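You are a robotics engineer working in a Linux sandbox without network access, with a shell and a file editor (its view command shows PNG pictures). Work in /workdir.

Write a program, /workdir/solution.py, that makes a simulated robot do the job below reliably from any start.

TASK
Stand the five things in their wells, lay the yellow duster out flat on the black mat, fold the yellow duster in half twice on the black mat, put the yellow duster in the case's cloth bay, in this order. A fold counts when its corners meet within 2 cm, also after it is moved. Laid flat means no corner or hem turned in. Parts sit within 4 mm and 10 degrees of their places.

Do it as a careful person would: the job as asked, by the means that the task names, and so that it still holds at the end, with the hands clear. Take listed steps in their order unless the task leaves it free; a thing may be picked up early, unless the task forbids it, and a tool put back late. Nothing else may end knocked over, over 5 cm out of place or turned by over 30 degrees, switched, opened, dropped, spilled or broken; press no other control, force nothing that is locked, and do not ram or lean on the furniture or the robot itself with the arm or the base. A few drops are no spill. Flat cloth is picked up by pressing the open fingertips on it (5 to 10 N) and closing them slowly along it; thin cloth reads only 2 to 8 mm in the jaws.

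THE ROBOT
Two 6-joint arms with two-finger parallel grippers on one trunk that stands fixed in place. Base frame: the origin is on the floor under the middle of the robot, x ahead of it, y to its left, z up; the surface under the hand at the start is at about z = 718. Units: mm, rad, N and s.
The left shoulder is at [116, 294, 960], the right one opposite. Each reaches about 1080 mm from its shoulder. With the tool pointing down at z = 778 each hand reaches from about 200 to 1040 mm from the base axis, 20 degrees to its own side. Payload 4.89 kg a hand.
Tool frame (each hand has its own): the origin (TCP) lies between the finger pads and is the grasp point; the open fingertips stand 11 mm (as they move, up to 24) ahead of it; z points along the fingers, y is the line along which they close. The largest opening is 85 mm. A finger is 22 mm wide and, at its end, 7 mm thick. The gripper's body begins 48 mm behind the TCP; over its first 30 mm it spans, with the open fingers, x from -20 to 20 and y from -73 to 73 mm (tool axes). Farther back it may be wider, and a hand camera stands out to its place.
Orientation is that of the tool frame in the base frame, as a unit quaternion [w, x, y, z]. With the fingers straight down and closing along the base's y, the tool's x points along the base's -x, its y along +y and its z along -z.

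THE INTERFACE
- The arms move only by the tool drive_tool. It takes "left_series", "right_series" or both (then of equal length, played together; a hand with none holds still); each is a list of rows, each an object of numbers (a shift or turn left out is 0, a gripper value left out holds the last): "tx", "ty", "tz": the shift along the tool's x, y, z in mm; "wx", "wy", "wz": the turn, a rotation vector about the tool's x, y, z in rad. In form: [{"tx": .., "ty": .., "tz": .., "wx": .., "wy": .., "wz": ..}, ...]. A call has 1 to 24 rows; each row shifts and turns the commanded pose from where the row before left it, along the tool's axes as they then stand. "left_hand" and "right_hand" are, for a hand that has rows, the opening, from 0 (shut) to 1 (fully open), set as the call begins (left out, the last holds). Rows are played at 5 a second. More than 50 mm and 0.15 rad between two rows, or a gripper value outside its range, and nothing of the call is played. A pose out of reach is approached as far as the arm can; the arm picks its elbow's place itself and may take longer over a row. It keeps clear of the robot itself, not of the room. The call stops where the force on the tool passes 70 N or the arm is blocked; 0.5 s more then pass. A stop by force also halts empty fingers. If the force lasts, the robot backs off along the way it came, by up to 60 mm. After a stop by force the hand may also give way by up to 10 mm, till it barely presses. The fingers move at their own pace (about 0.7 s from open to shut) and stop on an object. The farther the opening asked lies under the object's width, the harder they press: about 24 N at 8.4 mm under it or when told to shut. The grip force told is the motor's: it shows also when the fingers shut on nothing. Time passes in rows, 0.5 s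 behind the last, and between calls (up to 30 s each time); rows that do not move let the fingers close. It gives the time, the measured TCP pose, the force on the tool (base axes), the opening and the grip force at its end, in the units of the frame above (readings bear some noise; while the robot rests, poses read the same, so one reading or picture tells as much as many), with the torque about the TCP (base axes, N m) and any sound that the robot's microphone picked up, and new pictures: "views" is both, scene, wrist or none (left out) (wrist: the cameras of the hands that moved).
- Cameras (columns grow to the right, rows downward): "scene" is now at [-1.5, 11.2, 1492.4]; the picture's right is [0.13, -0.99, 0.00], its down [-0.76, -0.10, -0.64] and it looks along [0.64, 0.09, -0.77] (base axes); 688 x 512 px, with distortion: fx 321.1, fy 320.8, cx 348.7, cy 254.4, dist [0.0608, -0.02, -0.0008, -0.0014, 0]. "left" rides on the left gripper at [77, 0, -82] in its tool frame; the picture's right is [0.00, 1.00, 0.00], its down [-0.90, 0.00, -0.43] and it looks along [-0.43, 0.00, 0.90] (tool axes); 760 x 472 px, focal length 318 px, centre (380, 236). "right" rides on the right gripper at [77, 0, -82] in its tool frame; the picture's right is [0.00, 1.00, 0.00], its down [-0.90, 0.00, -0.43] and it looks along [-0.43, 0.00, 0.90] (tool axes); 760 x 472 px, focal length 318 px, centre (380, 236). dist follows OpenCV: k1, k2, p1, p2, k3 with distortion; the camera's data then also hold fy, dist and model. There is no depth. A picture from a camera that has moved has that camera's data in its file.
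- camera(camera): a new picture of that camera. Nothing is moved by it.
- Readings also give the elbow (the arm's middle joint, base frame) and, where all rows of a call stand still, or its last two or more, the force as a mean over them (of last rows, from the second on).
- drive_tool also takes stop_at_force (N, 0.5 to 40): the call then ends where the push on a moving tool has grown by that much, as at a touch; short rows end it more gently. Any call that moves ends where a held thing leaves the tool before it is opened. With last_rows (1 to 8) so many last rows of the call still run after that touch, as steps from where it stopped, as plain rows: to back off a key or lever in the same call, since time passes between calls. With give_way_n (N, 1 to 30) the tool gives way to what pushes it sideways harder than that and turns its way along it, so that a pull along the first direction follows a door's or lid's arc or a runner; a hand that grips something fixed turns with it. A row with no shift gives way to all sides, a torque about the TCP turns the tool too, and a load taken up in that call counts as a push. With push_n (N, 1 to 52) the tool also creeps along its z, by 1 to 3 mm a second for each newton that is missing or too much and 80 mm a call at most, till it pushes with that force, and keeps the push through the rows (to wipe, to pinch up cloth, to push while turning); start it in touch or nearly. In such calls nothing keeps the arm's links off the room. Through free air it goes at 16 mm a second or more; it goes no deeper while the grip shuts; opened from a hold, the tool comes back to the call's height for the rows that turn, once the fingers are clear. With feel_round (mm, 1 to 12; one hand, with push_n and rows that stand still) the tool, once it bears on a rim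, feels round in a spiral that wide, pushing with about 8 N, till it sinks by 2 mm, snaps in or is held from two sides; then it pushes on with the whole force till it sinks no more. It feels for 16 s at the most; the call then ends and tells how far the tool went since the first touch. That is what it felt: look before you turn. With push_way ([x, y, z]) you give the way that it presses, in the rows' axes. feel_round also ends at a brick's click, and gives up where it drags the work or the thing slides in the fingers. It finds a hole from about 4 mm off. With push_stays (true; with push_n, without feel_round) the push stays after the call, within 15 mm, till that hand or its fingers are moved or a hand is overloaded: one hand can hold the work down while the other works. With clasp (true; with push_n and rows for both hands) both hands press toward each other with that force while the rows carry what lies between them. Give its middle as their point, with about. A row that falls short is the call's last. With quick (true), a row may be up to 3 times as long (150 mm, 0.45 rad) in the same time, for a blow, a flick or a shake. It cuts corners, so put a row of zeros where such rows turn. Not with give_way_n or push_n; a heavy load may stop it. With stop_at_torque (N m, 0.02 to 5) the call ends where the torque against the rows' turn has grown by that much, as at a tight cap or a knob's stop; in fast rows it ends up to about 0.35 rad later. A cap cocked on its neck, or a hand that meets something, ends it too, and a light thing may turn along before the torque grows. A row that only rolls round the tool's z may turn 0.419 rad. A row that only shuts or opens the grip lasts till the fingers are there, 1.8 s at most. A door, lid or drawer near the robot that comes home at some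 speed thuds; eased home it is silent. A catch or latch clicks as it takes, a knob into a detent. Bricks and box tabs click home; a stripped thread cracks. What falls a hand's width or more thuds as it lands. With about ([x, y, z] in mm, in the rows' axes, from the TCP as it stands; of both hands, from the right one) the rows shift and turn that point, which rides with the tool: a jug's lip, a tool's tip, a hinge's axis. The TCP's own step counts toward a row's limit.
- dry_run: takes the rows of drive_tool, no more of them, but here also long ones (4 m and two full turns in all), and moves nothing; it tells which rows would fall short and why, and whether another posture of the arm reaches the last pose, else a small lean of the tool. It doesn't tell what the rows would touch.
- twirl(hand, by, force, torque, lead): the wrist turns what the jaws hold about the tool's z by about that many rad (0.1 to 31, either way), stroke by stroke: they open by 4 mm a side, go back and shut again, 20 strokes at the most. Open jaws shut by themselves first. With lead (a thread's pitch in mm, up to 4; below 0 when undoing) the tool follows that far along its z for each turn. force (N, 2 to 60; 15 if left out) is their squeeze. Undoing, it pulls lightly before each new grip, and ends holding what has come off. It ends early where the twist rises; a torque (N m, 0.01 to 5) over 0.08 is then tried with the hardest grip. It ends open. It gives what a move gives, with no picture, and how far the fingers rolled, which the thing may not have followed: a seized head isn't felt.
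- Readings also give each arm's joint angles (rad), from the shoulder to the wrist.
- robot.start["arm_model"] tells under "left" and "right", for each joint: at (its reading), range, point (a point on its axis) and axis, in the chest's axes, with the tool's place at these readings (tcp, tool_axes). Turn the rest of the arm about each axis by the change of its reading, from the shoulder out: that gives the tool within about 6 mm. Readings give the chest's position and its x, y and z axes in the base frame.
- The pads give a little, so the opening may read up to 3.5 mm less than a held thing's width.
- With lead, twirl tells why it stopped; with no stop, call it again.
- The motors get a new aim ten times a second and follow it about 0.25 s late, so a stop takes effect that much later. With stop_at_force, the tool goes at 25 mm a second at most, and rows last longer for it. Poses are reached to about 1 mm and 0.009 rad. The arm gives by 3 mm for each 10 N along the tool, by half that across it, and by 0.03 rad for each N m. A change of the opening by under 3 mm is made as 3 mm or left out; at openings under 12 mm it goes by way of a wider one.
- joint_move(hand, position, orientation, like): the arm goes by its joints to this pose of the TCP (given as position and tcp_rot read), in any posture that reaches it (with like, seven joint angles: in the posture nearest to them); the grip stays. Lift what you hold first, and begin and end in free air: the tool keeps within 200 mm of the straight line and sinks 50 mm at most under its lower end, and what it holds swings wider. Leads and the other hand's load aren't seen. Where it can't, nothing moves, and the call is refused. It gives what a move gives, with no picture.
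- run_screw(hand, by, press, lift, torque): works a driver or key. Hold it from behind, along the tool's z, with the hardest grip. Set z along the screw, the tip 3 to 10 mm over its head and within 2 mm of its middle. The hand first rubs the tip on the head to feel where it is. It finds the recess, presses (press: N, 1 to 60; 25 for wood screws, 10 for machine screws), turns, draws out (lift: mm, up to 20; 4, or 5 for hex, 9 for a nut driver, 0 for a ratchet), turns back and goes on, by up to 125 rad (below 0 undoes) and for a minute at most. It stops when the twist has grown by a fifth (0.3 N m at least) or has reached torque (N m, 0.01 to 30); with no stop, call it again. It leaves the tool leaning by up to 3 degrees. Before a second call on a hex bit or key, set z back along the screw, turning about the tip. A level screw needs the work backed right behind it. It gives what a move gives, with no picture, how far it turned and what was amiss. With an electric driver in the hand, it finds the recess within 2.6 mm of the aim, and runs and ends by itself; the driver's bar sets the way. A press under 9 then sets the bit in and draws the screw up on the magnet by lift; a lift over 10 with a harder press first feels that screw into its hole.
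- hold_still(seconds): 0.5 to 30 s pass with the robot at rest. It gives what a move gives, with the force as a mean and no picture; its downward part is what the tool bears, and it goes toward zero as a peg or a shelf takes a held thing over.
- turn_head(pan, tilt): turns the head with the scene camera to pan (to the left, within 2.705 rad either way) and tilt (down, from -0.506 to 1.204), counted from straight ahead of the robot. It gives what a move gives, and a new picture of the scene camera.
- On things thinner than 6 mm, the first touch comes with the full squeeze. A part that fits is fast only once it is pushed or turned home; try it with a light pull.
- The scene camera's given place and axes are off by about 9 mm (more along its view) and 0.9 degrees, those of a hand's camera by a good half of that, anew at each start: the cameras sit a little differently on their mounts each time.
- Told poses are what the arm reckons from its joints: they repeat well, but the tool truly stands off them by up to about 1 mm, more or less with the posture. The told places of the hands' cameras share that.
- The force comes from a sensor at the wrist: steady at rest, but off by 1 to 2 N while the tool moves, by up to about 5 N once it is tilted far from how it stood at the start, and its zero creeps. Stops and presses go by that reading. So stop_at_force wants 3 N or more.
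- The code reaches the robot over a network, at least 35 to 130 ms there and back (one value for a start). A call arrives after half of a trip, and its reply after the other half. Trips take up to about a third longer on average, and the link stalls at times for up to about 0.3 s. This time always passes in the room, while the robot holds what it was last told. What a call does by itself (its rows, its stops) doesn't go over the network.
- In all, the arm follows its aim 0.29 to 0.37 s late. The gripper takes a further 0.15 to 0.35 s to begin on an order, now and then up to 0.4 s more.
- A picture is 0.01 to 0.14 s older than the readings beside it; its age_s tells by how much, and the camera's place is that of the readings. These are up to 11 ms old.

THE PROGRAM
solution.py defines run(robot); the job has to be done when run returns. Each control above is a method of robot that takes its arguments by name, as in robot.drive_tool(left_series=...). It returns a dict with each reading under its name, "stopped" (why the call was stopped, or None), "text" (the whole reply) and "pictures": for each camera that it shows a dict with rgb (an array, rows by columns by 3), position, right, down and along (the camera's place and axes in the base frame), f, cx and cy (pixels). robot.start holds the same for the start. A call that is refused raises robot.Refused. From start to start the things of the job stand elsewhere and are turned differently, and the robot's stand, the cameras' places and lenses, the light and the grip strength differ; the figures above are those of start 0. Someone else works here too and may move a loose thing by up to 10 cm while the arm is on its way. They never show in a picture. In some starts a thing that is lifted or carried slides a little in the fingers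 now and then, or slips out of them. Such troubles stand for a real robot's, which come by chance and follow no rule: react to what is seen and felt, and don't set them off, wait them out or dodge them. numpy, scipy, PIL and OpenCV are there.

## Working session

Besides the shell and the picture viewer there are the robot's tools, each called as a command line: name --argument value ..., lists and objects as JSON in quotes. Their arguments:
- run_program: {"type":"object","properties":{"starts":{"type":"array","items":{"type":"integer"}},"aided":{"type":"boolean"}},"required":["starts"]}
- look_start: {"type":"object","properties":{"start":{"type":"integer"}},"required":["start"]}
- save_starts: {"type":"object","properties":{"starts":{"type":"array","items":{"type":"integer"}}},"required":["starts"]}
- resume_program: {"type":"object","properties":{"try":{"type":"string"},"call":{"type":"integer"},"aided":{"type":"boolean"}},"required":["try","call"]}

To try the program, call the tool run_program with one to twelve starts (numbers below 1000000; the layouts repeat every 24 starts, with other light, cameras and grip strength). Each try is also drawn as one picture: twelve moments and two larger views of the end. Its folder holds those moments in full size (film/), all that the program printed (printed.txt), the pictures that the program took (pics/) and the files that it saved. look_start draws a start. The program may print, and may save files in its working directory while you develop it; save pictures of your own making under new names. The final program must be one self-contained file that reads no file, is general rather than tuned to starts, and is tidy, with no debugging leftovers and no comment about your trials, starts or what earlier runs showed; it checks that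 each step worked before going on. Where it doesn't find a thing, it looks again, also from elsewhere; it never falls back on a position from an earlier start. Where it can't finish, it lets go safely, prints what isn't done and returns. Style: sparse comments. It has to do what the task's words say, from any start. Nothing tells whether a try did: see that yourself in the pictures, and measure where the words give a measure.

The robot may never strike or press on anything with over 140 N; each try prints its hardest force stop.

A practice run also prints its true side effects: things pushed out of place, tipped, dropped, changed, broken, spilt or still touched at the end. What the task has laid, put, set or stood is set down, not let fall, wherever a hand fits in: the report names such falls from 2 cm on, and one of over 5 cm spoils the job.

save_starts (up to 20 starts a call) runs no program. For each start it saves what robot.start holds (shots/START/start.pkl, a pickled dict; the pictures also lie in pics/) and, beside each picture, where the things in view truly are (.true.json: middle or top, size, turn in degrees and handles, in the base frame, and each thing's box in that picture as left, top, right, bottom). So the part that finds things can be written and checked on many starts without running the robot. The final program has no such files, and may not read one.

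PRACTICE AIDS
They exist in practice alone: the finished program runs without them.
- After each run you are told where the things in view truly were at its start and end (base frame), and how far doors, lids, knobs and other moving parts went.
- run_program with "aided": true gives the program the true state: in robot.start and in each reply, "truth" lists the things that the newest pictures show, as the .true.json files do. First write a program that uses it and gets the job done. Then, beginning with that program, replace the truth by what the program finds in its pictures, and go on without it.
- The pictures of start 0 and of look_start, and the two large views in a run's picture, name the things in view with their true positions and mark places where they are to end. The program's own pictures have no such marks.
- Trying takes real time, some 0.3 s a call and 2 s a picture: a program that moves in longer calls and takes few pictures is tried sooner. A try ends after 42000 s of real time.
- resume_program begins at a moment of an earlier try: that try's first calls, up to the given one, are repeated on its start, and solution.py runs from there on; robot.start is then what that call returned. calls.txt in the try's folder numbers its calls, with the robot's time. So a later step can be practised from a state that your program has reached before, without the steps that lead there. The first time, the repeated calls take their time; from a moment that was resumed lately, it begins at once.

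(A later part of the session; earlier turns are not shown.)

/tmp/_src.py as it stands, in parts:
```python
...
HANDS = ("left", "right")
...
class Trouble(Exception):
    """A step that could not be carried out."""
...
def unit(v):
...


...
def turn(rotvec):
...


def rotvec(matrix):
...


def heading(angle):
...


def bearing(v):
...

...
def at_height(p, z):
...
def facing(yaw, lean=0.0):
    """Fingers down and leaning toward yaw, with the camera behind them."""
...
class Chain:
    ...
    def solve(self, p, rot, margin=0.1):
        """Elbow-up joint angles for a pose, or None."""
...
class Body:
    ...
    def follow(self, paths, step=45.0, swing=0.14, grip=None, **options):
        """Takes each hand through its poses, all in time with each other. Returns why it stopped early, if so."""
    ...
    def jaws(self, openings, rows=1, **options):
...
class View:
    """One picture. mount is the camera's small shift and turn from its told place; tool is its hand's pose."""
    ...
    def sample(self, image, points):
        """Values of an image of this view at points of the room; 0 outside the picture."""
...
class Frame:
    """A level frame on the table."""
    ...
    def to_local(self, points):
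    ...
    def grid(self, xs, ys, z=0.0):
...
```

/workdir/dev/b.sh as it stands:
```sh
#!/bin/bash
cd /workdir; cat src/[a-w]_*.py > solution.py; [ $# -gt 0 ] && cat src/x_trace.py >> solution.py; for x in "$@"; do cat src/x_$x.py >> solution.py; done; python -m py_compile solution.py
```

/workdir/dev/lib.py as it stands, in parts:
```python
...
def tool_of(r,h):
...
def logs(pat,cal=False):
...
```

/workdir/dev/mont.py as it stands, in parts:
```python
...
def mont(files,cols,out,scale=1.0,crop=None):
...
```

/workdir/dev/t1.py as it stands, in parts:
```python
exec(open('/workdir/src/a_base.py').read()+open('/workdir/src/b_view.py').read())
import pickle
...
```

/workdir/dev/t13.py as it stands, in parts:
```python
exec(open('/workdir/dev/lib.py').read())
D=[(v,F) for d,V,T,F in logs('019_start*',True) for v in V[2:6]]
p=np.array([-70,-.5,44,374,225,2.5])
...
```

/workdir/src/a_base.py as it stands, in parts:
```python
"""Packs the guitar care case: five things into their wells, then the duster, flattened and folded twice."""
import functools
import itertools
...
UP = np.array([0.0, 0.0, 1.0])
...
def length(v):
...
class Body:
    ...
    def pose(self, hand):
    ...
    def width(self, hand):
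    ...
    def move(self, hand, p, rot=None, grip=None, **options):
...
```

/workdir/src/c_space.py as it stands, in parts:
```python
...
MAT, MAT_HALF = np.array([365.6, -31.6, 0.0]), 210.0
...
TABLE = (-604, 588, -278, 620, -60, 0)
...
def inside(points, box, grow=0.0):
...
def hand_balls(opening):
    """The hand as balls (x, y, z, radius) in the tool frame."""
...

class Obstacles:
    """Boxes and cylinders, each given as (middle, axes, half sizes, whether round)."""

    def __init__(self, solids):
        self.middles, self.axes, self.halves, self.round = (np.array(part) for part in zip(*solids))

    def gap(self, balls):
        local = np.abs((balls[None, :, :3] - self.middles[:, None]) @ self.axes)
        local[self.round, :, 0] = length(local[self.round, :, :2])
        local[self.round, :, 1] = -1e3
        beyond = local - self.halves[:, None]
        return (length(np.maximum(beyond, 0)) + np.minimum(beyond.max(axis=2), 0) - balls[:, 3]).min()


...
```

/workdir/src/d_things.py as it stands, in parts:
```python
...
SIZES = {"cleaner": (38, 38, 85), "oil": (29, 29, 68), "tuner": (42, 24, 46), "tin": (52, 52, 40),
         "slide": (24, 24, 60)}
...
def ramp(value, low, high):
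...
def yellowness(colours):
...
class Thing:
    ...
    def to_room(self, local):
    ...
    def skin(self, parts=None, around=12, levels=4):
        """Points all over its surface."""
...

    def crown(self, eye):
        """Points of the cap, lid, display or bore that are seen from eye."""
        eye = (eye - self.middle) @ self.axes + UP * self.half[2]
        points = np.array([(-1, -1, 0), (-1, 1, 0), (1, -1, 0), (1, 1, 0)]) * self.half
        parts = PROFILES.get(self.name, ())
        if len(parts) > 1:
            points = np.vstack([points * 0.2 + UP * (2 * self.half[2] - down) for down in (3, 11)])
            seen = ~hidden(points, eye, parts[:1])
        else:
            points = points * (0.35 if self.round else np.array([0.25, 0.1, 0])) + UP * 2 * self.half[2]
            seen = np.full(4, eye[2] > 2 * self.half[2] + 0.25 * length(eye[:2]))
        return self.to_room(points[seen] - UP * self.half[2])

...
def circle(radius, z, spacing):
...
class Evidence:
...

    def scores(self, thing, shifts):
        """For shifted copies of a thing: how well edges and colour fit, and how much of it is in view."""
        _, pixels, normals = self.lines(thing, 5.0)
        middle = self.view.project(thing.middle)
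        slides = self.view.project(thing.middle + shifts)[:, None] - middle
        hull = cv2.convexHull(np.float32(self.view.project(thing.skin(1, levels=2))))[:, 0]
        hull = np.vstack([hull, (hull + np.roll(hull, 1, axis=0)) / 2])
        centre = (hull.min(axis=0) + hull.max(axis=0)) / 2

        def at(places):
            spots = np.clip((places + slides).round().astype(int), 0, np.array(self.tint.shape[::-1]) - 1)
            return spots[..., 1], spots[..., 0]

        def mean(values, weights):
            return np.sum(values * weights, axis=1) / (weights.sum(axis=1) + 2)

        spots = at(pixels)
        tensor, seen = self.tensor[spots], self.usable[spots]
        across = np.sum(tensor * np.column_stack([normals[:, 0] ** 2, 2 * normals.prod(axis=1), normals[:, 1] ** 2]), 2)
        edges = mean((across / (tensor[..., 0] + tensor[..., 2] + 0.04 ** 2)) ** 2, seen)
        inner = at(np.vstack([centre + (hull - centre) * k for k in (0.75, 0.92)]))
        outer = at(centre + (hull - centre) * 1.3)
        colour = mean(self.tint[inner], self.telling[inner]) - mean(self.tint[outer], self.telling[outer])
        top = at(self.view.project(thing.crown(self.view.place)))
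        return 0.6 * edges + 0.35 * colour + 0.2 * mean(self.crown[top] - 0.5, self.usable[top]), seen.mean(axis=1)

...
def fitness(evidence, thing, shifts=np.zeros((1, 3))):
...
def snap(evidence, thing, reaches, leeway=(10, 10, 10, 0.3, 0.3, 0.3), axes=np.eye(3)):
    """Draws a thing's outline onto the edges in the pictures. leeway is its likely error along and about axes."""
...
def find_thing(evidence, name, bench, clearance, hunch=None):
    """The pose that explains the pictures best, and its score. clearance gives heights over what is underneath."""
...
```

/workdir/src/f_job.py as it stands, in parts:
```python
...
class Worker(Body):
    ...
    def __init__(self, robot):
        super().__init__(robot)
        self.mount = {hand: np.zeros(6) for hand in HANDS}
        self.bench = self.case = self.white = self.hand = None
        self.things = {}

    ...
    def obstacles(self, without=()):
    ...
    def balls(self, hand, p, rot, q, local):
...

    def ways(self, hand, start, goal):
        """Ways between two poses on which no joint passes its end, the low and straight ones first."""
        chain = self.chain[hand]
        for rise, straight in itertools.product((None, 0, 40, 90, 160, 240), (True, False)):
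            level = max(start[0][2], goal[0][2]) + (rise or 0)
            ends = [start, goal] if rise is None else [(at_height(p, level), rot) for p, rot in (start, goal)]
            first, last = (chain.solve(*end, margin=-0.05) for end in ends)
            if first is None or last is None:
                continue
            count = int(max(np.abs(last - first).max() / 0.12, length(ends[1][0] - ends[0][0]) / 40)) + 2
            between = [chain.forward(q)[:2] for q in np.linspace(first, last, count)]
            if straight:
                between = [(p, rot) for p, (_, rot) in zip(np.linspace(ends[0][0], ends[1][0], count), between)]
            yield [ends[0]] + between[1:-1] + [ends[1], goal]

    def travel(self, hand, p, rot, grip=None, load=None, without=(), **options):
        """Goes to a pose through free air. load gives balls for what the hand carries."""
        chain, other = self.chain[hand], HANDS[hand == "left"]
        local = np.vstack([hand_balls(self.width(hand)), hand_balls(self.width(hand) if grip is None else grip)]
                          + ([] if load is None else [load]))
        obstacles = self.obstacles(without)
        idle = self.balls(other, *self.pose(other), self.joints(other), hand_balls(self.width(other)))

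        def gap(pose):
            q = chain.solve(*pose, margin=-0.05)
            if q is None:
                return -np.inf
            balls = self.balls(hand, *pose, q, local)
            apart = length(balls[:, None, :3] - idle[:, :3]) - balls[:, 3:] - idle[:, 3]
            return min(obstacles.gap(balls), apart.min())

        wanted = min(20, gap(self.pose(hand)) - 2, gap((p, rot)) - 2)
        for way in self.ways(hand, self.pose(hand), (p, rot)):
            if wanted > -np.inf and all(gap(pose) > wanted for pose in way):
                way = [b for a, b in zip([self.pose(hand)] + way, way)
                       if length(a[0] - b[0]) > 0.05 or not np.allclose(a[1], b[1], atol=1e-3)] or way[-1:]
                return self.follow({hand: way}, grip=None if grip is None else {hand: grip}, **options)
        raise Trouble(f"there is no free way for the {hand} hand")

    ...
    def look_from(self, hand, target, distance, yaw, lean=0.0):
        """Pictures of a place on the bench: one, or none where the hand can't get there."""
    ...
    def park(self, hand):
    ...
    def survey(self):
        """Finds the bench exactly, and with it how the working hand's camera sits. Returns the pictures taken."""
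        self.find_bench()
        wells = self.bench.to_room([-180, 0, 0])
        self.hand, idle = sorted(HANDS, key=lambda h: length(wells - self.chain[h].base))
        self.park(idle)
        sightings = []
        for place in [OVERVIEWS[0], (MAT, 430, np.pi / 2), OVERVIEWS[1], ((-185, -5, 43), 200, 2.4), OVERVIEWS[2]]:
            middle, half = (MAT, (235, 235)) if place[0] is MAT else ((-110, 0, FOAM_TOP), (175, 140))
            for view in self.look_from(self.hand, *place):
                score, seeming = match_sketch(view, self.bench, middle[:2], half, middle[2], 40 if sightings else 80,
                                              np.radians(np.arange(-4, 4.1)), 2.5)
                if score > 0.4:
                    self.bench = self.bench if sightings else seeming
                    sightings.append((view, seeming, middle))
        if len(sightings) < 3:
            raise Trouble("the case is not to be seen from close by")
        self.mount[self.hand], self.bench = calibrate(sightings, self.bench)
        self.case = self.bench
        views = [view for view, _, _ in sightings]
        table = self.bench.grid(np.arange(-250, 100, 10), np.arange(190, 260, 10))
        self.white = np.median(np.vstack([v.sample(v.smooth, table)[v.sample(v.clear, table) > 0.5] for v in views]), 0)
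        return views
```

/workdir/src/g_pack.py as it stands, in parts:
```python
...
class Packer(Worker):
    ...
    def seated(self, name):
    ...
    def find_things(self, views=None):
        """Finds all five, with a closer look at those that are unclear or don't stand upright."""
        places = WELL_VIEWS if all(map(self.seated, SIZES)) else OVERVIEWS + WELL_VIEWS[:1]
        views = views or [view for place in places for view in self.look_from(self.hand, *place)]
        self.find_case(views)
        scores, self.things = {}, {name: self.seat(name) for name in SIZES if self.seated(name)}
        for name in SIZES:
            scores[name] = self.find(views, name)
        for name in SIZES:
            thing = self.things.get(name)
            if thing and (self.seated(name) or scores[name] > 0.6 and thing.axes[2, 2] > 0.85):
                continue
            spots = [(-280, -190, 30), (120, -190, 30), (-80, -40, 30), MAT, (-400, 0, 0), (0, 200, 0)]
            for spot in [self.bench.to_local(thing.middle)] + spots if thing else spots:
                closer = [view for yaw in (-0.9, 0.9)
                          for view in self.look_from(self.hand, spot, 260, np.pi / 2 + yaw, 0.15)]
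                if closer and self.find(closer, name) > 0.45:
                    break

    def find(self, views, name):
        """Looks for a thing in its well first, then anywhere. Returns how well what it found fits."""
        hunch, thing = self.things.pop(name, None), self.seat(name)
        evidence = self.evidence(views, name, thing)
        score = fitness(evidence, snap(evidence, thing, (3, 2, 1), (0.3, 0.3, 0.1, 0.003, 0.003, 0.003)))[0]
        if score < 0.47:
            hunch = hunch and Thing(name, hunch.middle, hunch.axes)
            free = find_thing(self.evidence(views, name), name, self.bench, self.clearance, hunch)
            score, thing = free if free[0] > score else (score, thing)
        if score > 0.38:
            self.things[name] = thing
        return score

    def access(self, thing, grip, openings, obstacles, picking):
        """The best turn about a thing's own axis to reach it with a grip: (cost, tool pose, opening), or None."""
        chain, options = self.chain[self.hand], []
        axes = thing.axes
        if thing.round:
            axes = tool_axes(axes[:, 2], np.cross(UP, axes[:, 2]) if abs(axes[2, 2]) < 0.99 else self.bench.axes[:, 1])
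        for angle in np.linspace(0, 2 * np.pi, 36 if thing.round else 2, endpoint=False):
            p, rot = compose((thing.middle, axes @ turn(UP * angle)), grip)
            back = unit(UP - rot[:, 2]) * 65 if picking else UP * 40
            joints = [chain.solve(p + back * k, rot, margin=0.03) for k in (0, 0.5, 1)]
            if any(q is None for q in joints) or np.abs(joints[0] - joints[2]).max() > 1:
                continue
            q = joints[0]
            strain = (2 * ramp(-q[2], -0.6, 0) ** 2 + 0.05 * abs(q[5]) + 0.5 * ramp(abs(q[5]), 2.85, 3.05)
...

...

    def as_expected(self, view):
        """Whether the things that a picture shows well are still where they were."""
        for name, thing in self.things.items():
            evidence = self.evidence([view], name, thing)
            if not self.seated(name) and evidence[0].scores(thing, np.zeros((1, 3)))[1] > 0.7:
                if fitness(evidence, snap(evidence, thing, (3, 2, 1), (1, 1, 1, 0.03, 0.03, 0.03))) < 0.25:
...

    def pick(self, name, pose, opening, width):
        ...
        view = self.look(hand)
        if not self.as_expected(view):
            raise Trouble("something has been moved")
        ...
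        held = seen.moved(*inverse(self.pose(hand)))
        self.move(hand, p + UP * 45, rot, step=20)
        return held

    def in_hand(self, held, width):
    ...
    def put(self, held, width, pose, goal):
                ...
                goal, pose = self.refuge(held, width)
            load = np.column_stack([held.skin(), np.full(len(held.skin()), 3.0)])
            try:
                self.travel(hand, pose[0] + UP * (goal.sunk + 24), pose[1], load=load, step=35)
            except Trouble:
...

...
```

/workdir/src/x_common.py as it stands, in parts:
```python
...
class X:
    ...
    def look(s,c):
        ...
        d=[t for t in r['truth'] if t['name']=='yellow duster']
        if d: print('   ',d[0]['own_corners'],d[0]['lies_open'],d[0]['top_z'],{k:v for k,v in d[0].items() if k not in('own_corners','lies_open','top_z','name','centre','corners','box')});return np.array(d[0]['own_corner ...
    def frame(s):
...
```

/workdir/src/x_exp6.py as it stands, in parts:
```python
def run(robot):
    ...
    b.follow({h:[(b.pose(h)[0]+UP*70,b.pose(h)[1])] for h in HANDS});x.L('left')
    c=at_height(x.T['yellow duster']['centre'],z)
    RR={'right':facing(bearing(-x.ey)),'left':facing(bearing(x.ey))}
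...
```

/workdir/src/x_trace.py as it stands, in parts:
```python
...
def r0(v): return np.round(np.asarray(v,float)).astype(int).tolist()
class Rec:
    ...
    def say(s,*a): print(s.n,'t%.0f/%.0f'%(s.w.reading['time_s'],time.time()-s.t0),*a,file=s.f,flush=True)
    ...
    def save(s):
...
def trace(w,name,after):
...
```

View /workdir/dev/m1.png

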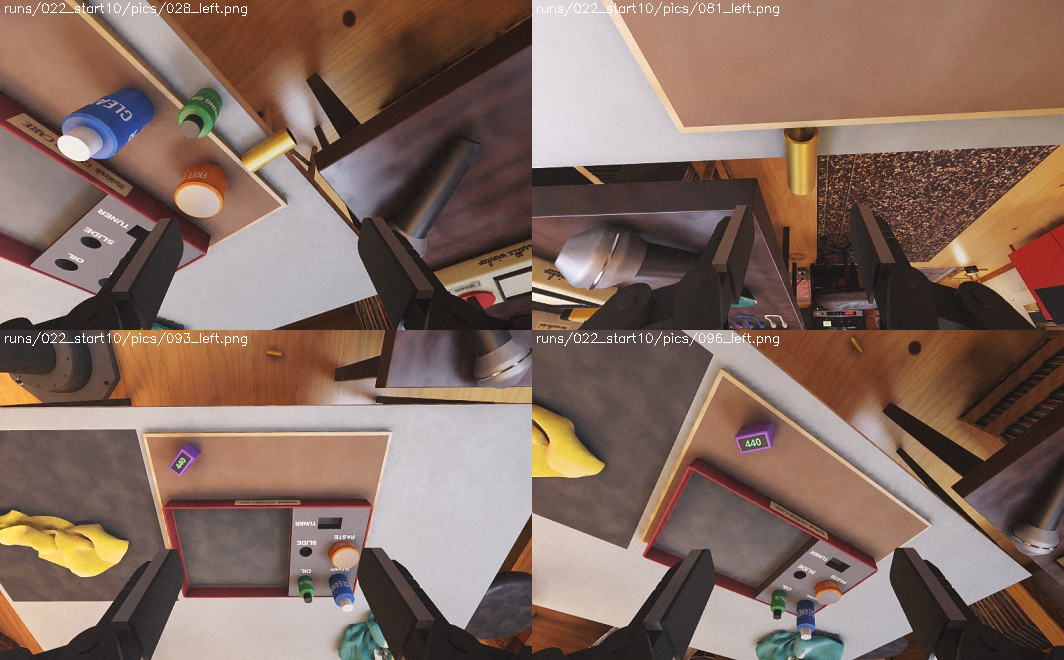

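```bash
cd /workdir && python - <<'E'
s=open('src/g_pack.py').read()
s=s.replace('''        self.move(hand, p + UP * 45, rot, step=20)
        return held
''','''        self.move(hand, p + UP * 19, rot, step=10)
        overhang = -190 - self.bench.to_local(seen.middle)[1]
        if overhang > 15 and self.width(hand) > width - 5:
            with contextlib.suppress(Trouble):
                self.travel(hand, p + UP * 27 + self.bench.axes[:, 1] * overhang, rot, load=held.balls(), highest=0)
        return held
''')
s=s.replace('''            load = np.column_stack([held.skin(), np.full(len(held.skin()), 3.0)])
''','').replace("load=load, step=35","load=held.balls(), step=35")
s=s.replace('''    def as_expected(self, view):
        """Whether the things that a picture shows well are still where they were."""
        for name, thing in self.things.items():
            evidence = self.evidence([view], name, thing)
            if not self.seated(name) and evidence''','''    def as_expected(self, view, near):
        """Whether the things about a place, as far as a picture shows them well, are still where they were."""
        for name, thing in self.things.items():
            evidence = self.evidence([view], name, thing)
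            if not thing.sunk and length(thing.middle - near) < 200 and evidence''')
s=s.replace("evidence[0].scores(thing, np.zeros((1, 3)))[1]","evidence[0].scores(thing)[1]")
s=s.replace("self.as_expected(view)","self.as_expected(view, thing.middle)")
i=s.index("        scores, self.things = {}, {name");j=s.index("    def access(self")
s=s[:i]+'''        scores, self.things = {}, {name: self.seat(name) for name in SIZES if self.seated(name)}
        for name in SIZES:
            scores[name], self.things[name] = self.find(views, name)
            if scores[name] < 0.38:
                del self.things[name]
        for name in SIZES:
            thing = self.things.get(name)
            if not (thing and (thing.sunk or scores[name] > 0.57 and thing.axes[2, 2] > 0.85)):
                self.search(name)

    def search(self, name):
        """Looks closely where a thing seems to be, and then all over the bench."""
        hunch, best = self.things.pop(name, None), 0.42
        spots = [(-280, -190, 30), (120, -190, 30), (-80, -40, 30), (-330, 30, 0), (-150, 170, 0), (100, 150, 0), MAT]
        for count, spot in enumerate([self.bench.to_local(hunch.middle)] + spots if hunch else spots):
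            views = [view for yaw in (-0.9, 0.9) for view in self.look_from(self.hand, spot, 260, np.pi / 2 + yaw, 0.15)]
            score, thing = self.find(views, name, hunch) if views else (0, None)
            if score > best:
                best, self.things[name] = score, thing
            if best > (0.48 if hunch and count == 0 else 0.55):
                return

    def find(self, views, name, hunch=None):
        """Looks for a thing in its well first, then anywhere. Gives how well it fits, and the thing."""
        seat = self.seat(name)
        evidence = self.evidence(views, name, seat)
        score = fitness(evidence, snap(evidence, seat, (3, 2, 1), (0.3, 0.3, 0.1, 0.003, 0.003, 0.003)))[0]
        if score > 0.47:
            return score, seat
        free = find_thing(self.evidence(views, name), name, self.bench, self.clearance, hunch)
        return free if free[0] > score else (score, seat)

'''+s[j:]
open('src/g_pack.py','w').write(s)
s=open('src/d_things.py').read()
s=s.replace("def scores(self, thing, shifts):","def scores(self, thing, shifts=np.zeros((1, 3))):")
open('src/d_things.py','w').write(s)
s=open('src/a_base.py').read()
s=s.replace("import functools","import contextlib\nimport functools")
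open('src/a_base.py','w').write(s)
s=open('src/f_job.py').read()
s=s.replace("def ways(self, hand, start, goal):","def ways(self, hand, start, goal, highest):")
s=s.replace("if first is None or last is None:","if first is None or last is None or (rise or 0) > highest:")
s=s.replace("load=None, without=(), **options","load=None, highest=240, **options").replace("obstacles = self.obstacles(without)\n        idle","obstacles = self.obstacles()\n        idle")
s=s.replace("self.ways(hand, self.pose(hand), (p, rot))","self.ways(hand, self.pose(hand), (p, rot), highest)")
open('src/f_job.py','w').write(s)
E
cat > dev/t14.py <<'E'
exec(open('/workdir/dev/lib.py').read())
ims=[]
for d,V,T,F in logs('019_start*',True):
    v=V[6];c=F.to_local(T['yellow duster']['centre']);t=np.arange(-160,160,1.)
    im=v.sample(v.rgb,F.grid(c[0]+t-20,c[1]-t+20,8))[...,::-1].astype(np.uint8).copy()
    for k,p in enumerate(F.to_local(T['yellow duster']['own_corners'])):
        q=(int(p[0]-c[0]+180),int(180-p[1]+c[1]));cv2.circle(im,q,2,(255,0,0),-1);cv2.putText(im,'%d z%d'%(k,p[2]),(q[0]+5,q[1]),0,.4,(255,255,255))
    cv2.putText(im,d[-3:],(3,12),0,.4,(255,255,255));ims.append(im)
mont(ims,4,'/workdir/dev/m1.png')
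E
python dev/t14.py
```

```text
(no output)
```

View /workdir/dev/m1.png

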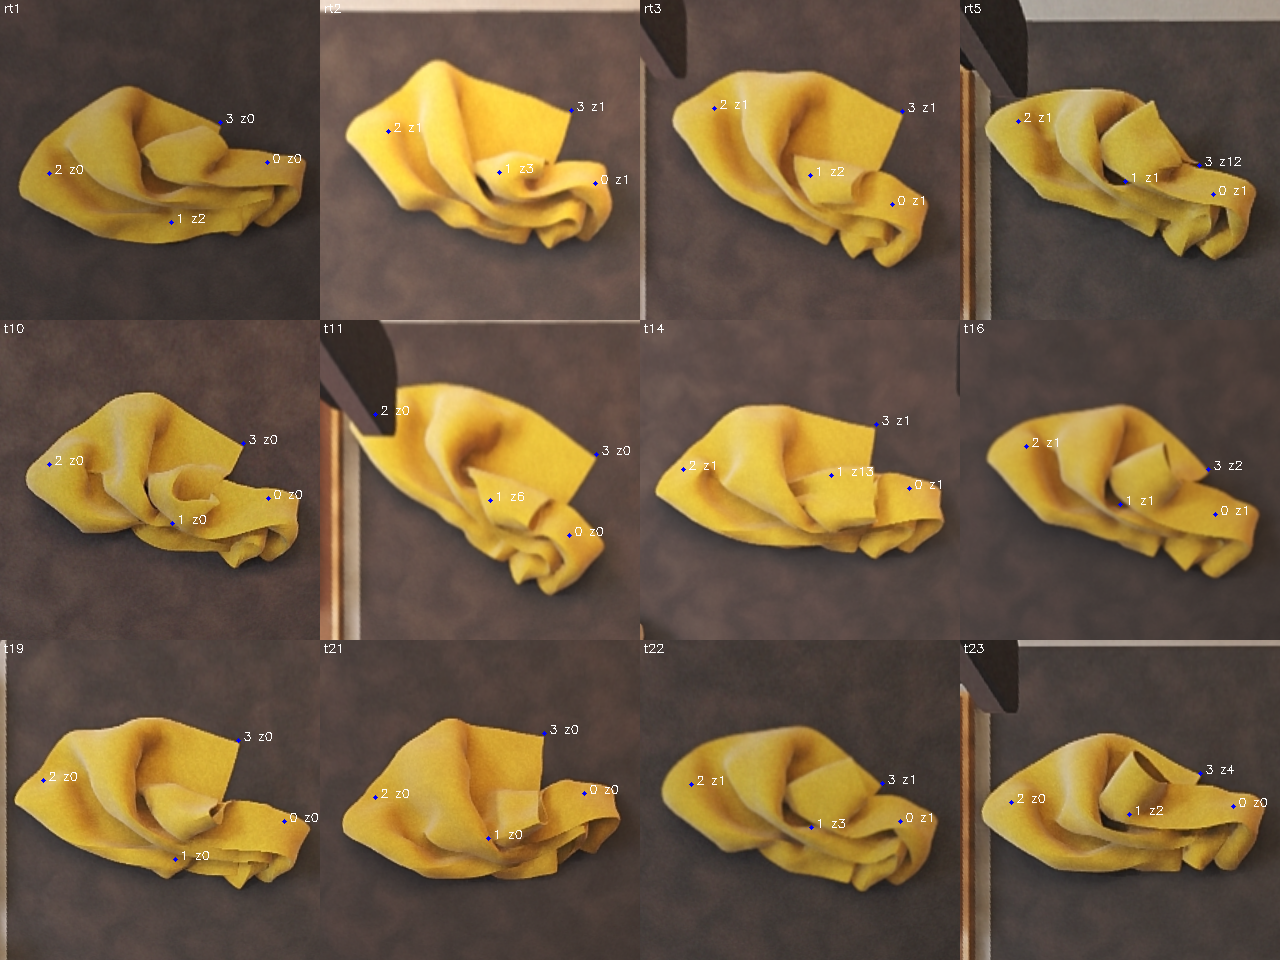

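```bash
cd /workdir && python - <<'E'
s=open('src/d_things.py').read()
s=s.replace('''    def crown(self, eye):''','''    def balls(self):
        return np.pad(self.skin(), ((0, 0), (0, 1)), constant_values=3.0)

    def crown(self, eye):''')
open('src/d_things.py','w').write(s)
E
cat > src/e_cloth.py <<'E'


# ---------------------------------------------------------------- the duster's outline

SIDE = 315.0


def fit_line(points):
    """Middle, direction from first to last, and largest miss of a line through points."""
    middle = points.mean(axis=0)
    along = np.linalg.svd(points - middle, full_matrices=False)[2][0]
    along = along * np.sign(along @ (points[-1] - points[0]))
    return middle, along, length(np.cross(points - middle, along)).max()


class Spread:
    """The duster as seen from above: its outline in the bench frame, anticlockwise with a point each millimetre."""

    def __init__(self, view, bench, white, level=1.0):
        low = np.array([-200, TABLE[2] + 3])
        points = bench.grid(np.arange(low[0], TABLE[1] - 3), np.arange(low[1], 330), level)
        colours = view.sample(view.smooth, points) * (white.mean() / white)
        blobs, count = ndimage.label(ndimage.binary_opening(yellowness(colours) > 0.36, iterations=2))
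        sizes = np.bincount(blobs.ravel())[1:]
        if not count or sizes.max() < 6000:
            raise Trouble("the duster is not to be seen")
        strength = colours[..., :2].min(axis=-1) - colours[..., 2]
        core = blobs == sizes.argmax() + 1
        mask = ndimage.binary_dilation(core, iterations=3) & (strength > ndimage.maximum_filter(strength, 9) / 2)
        mask = ndimage.binary_fill_holes(mask & (yellowness(colours) > 0.2) | ndimage.binary_erosion(core, iterations=2))
        contour = max(cv2.findContours(np.uint8(mask), cv2.RETR_EXTERNAL, cv2.CHAIN_APPROX_NONE)[0], key=len)
        ring = ndimage.gaussian_filter1d(contour[::-1, 0].astype(float), 1.0, axis=0, mode="wrap")
        way = np.cumsum(length(ring - np.roll(ring, 1, axis=0)))
        ring = np.column_stack([np.interp(np.arange(way[-1]), way, c, period=way[-1]) for c in ring.T])
        open_view = ndimage.binary_erosion(view.sample(view.clear, points) > 0.5, iterations=4)
        self.seen = open_view[tuple(ring.round().astype(int).T[::-1])]
        self.ring = np.pad(ring + low, ((0, 0), (0, 1)))
        self.area = mask.sum()
        self.middle = np.append(np.argwhere(mask).mean(axis=0)[::-1] + low, 0)

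    def stretch(self, first, count, way=1):
        return self.ring[(first + way * np.arange(count)) % len(self.ring)]

    def corners(self):
        """Outline points that stand out, each with how much it looks like one of the cloth's own corners."""
        ahead, behind = (np.roll(self.ring, k, axis=0) - self.ring for k in (-12, 12))
        bend = np.arctan2(np.cross(-behind, ahead)[:, 2], np.sum(-behind * ahead, axis=1))
        found = {}
        for i in np.flatnonzero((bend > 0.6) & (bend == ndimage.maximum_filter1d(bend, 25, mode="wrap"))):
            (a, u, miss_a), (b, v, miss_b) = (fit_line(self.stretch(i + 5 * way, 22, way)) for way in (1, -1))
            tip = a + u * np.cross(b - a, v)[2] / max(np.cross(u, v)[2], 0.05)
            found[i] = (ramp(abs(u @ v), 0.5, 0.22) * ramp(length(self.ring - tip).min(), 5, 2.5)
                        * ramp(max(miss_a, miss_b), 2.0, 0.9) * self.seen[i])
        return found

    def run(self, first, way):
        """How far the outline goes on smoothly and about straight from a point."""
        points = self.stretch(first, int(SIDE) + 40, way)
        for count in range(20, len(points) - 10):
            chord = unit(points[count] - points[0])
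            onward, so_far = unit(points[count + 8] - points[count]), unit(points[count] - points[count - 20])
            if onward @ so_far < 0.85 or length(np.cross(points[:count] - points[0], chord)).max() > 3 + count * 0.06:
                return count + 3
        return len(points)
E
cat > dev/t14.py <<'E'
exec(open('/workdir/dev/lib.py').read())
ims=[]
for d,V,T,F in logs('019_start*',True):
    white=np.median(V[2].sample(V[2].smooth,F.grid(np.arange(-200,0,10),np.arange(200,260,10))).reshape(-1,3),0)
    v=V[6];S=Spread(v,F,white);c=S.middle;t=np.arange(-160,160,1.)
    im=v.sample(v.rgb,F.grid(c[0]+t,c[1]-t[40:-40],1))[...,::-1].astype(np.uint8).copy()
    px=lambda p:(int(p[0]-c[0]+160),int(120-p[1]+c[1]))
    for i,s in S.corners().items():
        q=px(S.ring[i]);cv2.circle(im,q,2,(255,0,0),-1)
        if s>0:
            cv2.putText(im,'%.1f'%s,(q[0]+5,q[1]),0,.4,(255,255,255))
            for way in (1,-1): cv2.line(im,q,px(S.ring[(i+way*S.run(i,way))%len(S.ring)]),(0,0,255))
    cv2.putText(im,d[-3:]+' %.2f'%(S.area/SIDE**2),(3,12),0,.4,(255,255,255));ims.append(im)
mont(ims,4,'/workdir/dev/m1.png')
E
python dev/t14.py
```

```text
(no output)
```

View /workdir/dev/m1.png

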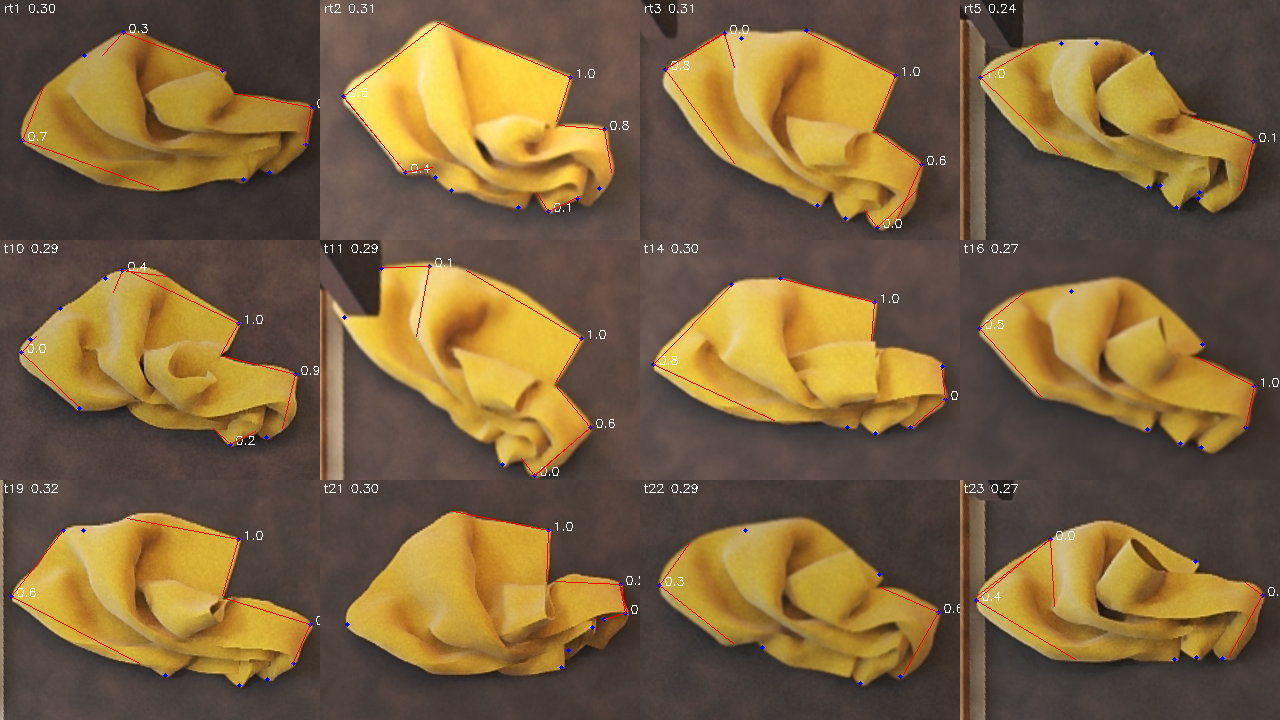

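```bash
cd /workdir && python - <<'E'
s=open('src/e_cloth.py').read()
i=s.index("class Spread");j=s.index("    def stretch")
s=s[:i]+'''def cloth_depth(view, points, white):
    """How far points of a millimetre grid lie inside the duster's shape in a picture; NaN where it shows nothing."""
    colours = view.sample(view.smooth, points) * (white.mean() / white)
    blobs, _ = ndimage.label(ndimage.binary_opening(yellowness(colours) > 0.36, iterations=2))
    core = (np.bincount(blobs.ravel()) > 6000)[blobs] & (blobs > 0)
    strength = colours[..., :2].min(axis=-1) - colours[..., 2]
    mask = ndimage.binary_dilation(core, iterations=3) & (strength > ndimage.maximum_filter(strength, 9) / 2)
    mask = ndimage.binary_fill_holes(mask & (yellowness(colours) > 0.2) | ndimage.binary_erosion(core, iterations=2))
    depth = np.where(mask, ndimage.distance_transform_edt(mask) - 0.5, 0.5 - ndimage.distance_transform_edt(~mask))
    return np.where(ndimage.binary_erosion(view.sample(view.clear, points) > 0.5, iterations=7), depth, np.nan)


class Spread:
    """The duster as it lies: its outline in the bench frame, anticlockwise with a point each millimetre.

    Pictures from several sides agree on the outline only where it lies on the mat; raised tells how far they differ.
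    """

    def __init__(self, views, bench, white, level=1.0):
        low = np.array([-200, TABLE[2] - 4])
        points = bench.grid(np.arange(low[0], TABLE[1] + 4), np.arange(low[1], 330), level)
        depths = np.array([cloth_depth(view, points, white) for view in views])
        mask = np.fmin.reduce(depths, initial=np.nan) > 0
        if mask.sum() < 6000:
            raise Trouble("the duster is not to be seen")
        contour = max(cv2.findContours(np.uint8(mask), cv2.RETR_EXTERNAL, cv2.CHAIN_APPROX_NONE)[0], key=len)
        ring = ndimage.gaussian_filter1d(contour[::-1, 0].astype(float), 1.0, axis=0, mode="wrap")
        way = np.cumsum(length(ring - np.roll(ring, 1, axis=0)))
        ring = np.column_stack([np.interp(np.arange(way[-1]), way, c, period=way[-1]) for c in ring.T])
        on_ring = depths[:, ring[:, 1].round().astype(int), ring[:, 0].round().astype(int)]
        seen = (np.isfinite(on_ring).sum(axis=0) > 1) & inside(ring + low, TABLE, -5)
        self.raised = ndimage.uniform_filter1d(np.where(seen, np.fmax.reduce(on_ring), 10), 7, mode="wrap")
        self.ring = np.pad(ring + low, ((0, 0), (0, 1)))
        self.area = mask.sum()
        self.middle = np.append(np.argwhere(mask).mean(axis=0)[::-1] + low, 0)

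'''+s[j:]
open('src/e_cloth.py','w').write(s)
E
cat > src/h_fold.py <<'E'


# ---------------------------------------------------------------- handling the duster

PINCH_LEVEL = 26.0


def in_steps(first, last, step=30.0):
    count = int(max(length(last[0] - first[0]) / step, length(rotvec(first[1].T @ last[1])) / 0.2)) + 1
    return [(first[0] + (last[0] - first[0]) * k, first[1] @ turn(rotvec(first[1].T @ last[1]) * k))
            for k in np.linspace(0, 1, count + 1)[1:]]


class Folder(Packer):

    def station(self, point, height, yaw):
        return self.bench.to_room(at_height(point, height)), facing(self.bench.yaw + yaw)

    def see_cloth(self, target=MAT, distance=470):
        self.travel(self.idle, *self.station(MAT + heading(self.aside) * 400, 300, self.aside + np.pi))
        views = [view for yaw in (2.0, 0, -2.0)
                 for view in self.look_from(self.hand, target, distance, np.pi / 2 + yaw, 0.05)]
        return Spread(views, self.bench, self.white)

    def pinch(self, poses, opening, push):
        """Presses the open fingertips on the cloth and closes them along it. Returns whether all hands hold it."""
        for hand, (p, rot) in poses.items():
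            self.travel(hand, p + UP * 70, rot, grip=opening)
        self.follow({hand: [(p + UP * 12, rot), (p + UP * 5, rot), (p, rot)] for hand, (p, rot) in poses.items()},
                    step=20)
        self.jaws(dict.fromkeys(poses, opening), rows=3, push_n=push)
        self.jaws(dict.fromkeys(poses, 0), rows=5, push_n=push)
        return all(self.width(hand) > 0.6 for hand in poses)

    def let_go(self, hands, opening=44):
        self.jaws(dict.fromkeys(hands, opening), rows=4)
        self.follow({hand: [(self.pose(hand)[0] + UP * 70, self.pose(hand)[1])] for hand in hands}, step=25)

    def pair_path(self, stations):
        """Poses of both hands, facing each other, for rows of middle (x, y), height, bearing of the right one, span."""
        rows = [stations[0]]
        for first, last in zip(stations, stations[1:]):
            count = int(max(length(np.subtract(last, first)[:3]) / 30, abs(last[3] - first[3]) / 0.13)) + 1
            rows += list(np.linspace(first, last, count + 1)[1:])
        return {hand: [self.station([x, y, 0] + heading(angle) * span / 2 * side, height, angle + np.pi * (side > 0))
                       for x, y, height, angle, span in rows] for hand, side in zip(HANDS, (-1, 1))}

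    def possible(self, paths):
        """Whether hands can go along paths together, clear of each other and of the things."""
        obstacles, last = self.obstacles(), None
        for poses in zip(*paths.values()):
            joints = [self.chain[hand].solve(*pose, margin=0.05) for hand, pose in zip(paths, poses)]
            if any(q is None for q in joints) or last and np.abs(np.subtract(joints, last)).max() > 1:
                return False
            arms = [self.balls(hand, *pose, q, hand_balls(50)) for hand, pose, q in zip(paths, poses, joints)]
            if obstacles.gap(np.vstack(arms)) < 0 or len(arms) > 1 and gap_between(*arms) < 3:
                return False
            last = joints
        return True
E
python - <<'E'
s=open('/workdir/src/c_space.py').read()
s=s.replace('''class Obstacles:''','''def gap_between(these, those):
    return (length(these[:, None, :3] - those[:, :3]) - these[:, 3:] - those[:, 3]).min()


class Obstacles:''')
open('/workdir/src/c_space.py','w').write(s)
s=open('/workdir/src/f_job.py').read()
s=s.replace('''            apart = length(balls[:, None, :3] - idle[:, :3]) - balls[:, 3:] - idle[:, 3]
            return min(obstacles.gap(balls), apart.min())''','''            return min(obstacles.gap(balls), gap_between(balls, idle))''')
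s=s.replace("self.hand, idle = sorted","self.hand, self.idle = sorted").replace("self.park(idle)","self.park(self.idle)")
s=s.replace("self.white = self.hand = None","self.white = self.hand = self.idle = None")
open('/workdir/src/f_job.py','w').write(s)
E
cat >> src/x_trace.py <<'E'
def trace_cloth(w):
    R=w.robot;R.k=0
    def seen(S,*a):
        d=R.T.get('yellow duster');R.k+=1
        for r in R.log: r.setdefault('k',R.k)
        R.say('cloth',R.k,'area %.3f'%(S.area/SIDE**2),d and (r0(w.bench.to_local(d['own_corners'])-MAT),d['lies_open'],r0(d['top_z']-w.bench.origin[2])))
    for r in R.log: r['k']=0
    trace(w,'see_cloth',seen)
    trace(w,'pinch',lambda r,P,*a:R.say('pinch',r,[(h[0],r0(w.bench.to_local(w.pose(h)[0])-MAT),w.width(h)) for h in P]))
E
cat > src/x_c1.py <<'E'
def run(robot):
    R=robot=Rec(robot);w=robot.w=Folder(robot);w.aside=0.3
    try:
        w.survey();trace_cloth(w)
        S=w.see_cloth()
        C=w.bench.to_local(R.T['yellow duster']['own_corners'])
        i=length(S.ring-C[3]).argmin()
        m,u,_=fit_line(S.stretch(i+15,40));n=np.cross(UP,u)
        p=m+n*15;yaw=bearing(u)
        w.park('left')
        w.pinch({'right':w.station(p,PINCH_LEVEL,yaw)},50,6)
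        y2=np.pi*1.5-0.6
        w.follow({'right':[w.station(S.middle,450,yaw),w.station(MAT+[320,0,0],470,y2)]},step=35)
        w.follow({'right':[w.station(MAT+[u,0,0],h,y2) for u,h in ((320,250),(270,120),(150,60),(-180,40))]},step=30)
        w.let_go(['right'])
        S=w.see_cloth()
    except Exception: print(traceback.format_exc()[-600:])
    robot.say('end');robot.save()
E
cat >> dev/lib.py <<'E'

def logs2(pat):
    for d in sorted(glob.glob('/workdir/runs/'+pat),key=lambda d:(d.split('_start')[0],int(d.split('start')[1]))):
        if not os.path.exists(d+'/log2.pkl'): continue
        D=pickle.load(open(d+'/log2.pkl','rb'));F=Frame(*D['bench'])
        for k in sorted({r.get('k',0) for r in D['log']}-{0}):
            rs=[r for r in D['log'] if r.get('k')==k];T={t['name']:t for r in rs for t in r.get('truth',[])}
            yield d.split('/')[-1].replace('start','')+':%d'%k,lambda rs=rs:[View(p,D['mount'][c],tool_of(r,c),r[c+'_width']) for r in rs for c,p in r['pictures'].items() if c!='scene'][-3:],F,D['white'],T.get('yellow duster')
E
cat > dev/cl.py <<'E'
exec(open('/workdir/dev/lib.py').read())
import re
ims=[]
for tag,V,F,white,T in logs2(sys.argv[1]):
    if len(sys.argv)>4 and not re.search(sys.argv[4],tag): continue
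    V=V();v=V[len(V)//2];c=MAT;H=230;t=np.arange(-H,H,1.)
    im=v.sample(v.rgb,F.grid(c[0]+t,c[1]-t,1))[...,::-1].astype(np.uint8).copy()
    px=lambda p:(int(p[0]-c[0]+H),int(H-p[1]+c[1]))
    try:
        S=Spread(V,F,white)
        for p,r in list(zip(S.ring,S.raised))[::5]: cv2.circle(im,px(p),1,(0,255,0) if r<2.5 else (255,255,0) if r<4 else (0,0,255),-1)
        for i,s in S.corners().items():
            q=px(S.ring[i])
            if s>0.05: cv2.putText(im,'%.1f'%s,(q[0]+5,q[1]),0,.55,(255,255,255))
    except Trouble: pass
    for p in F.to_local(T['own_corners']) if T else (): cv2.circle(im,px(p),4,(255,0,0),-1)
    cv2.putText(im,tag+' %.2f'%(S.area/SIDE**2),(3,16),0,.6,(0,0,255),2);ims.append(im)
mont(ims,int(sys.argv[2]),'/workdir/dev/m1.png',float(sys.argv[3]))
E
dev/b.sh c1
```

```text
(no output)
```

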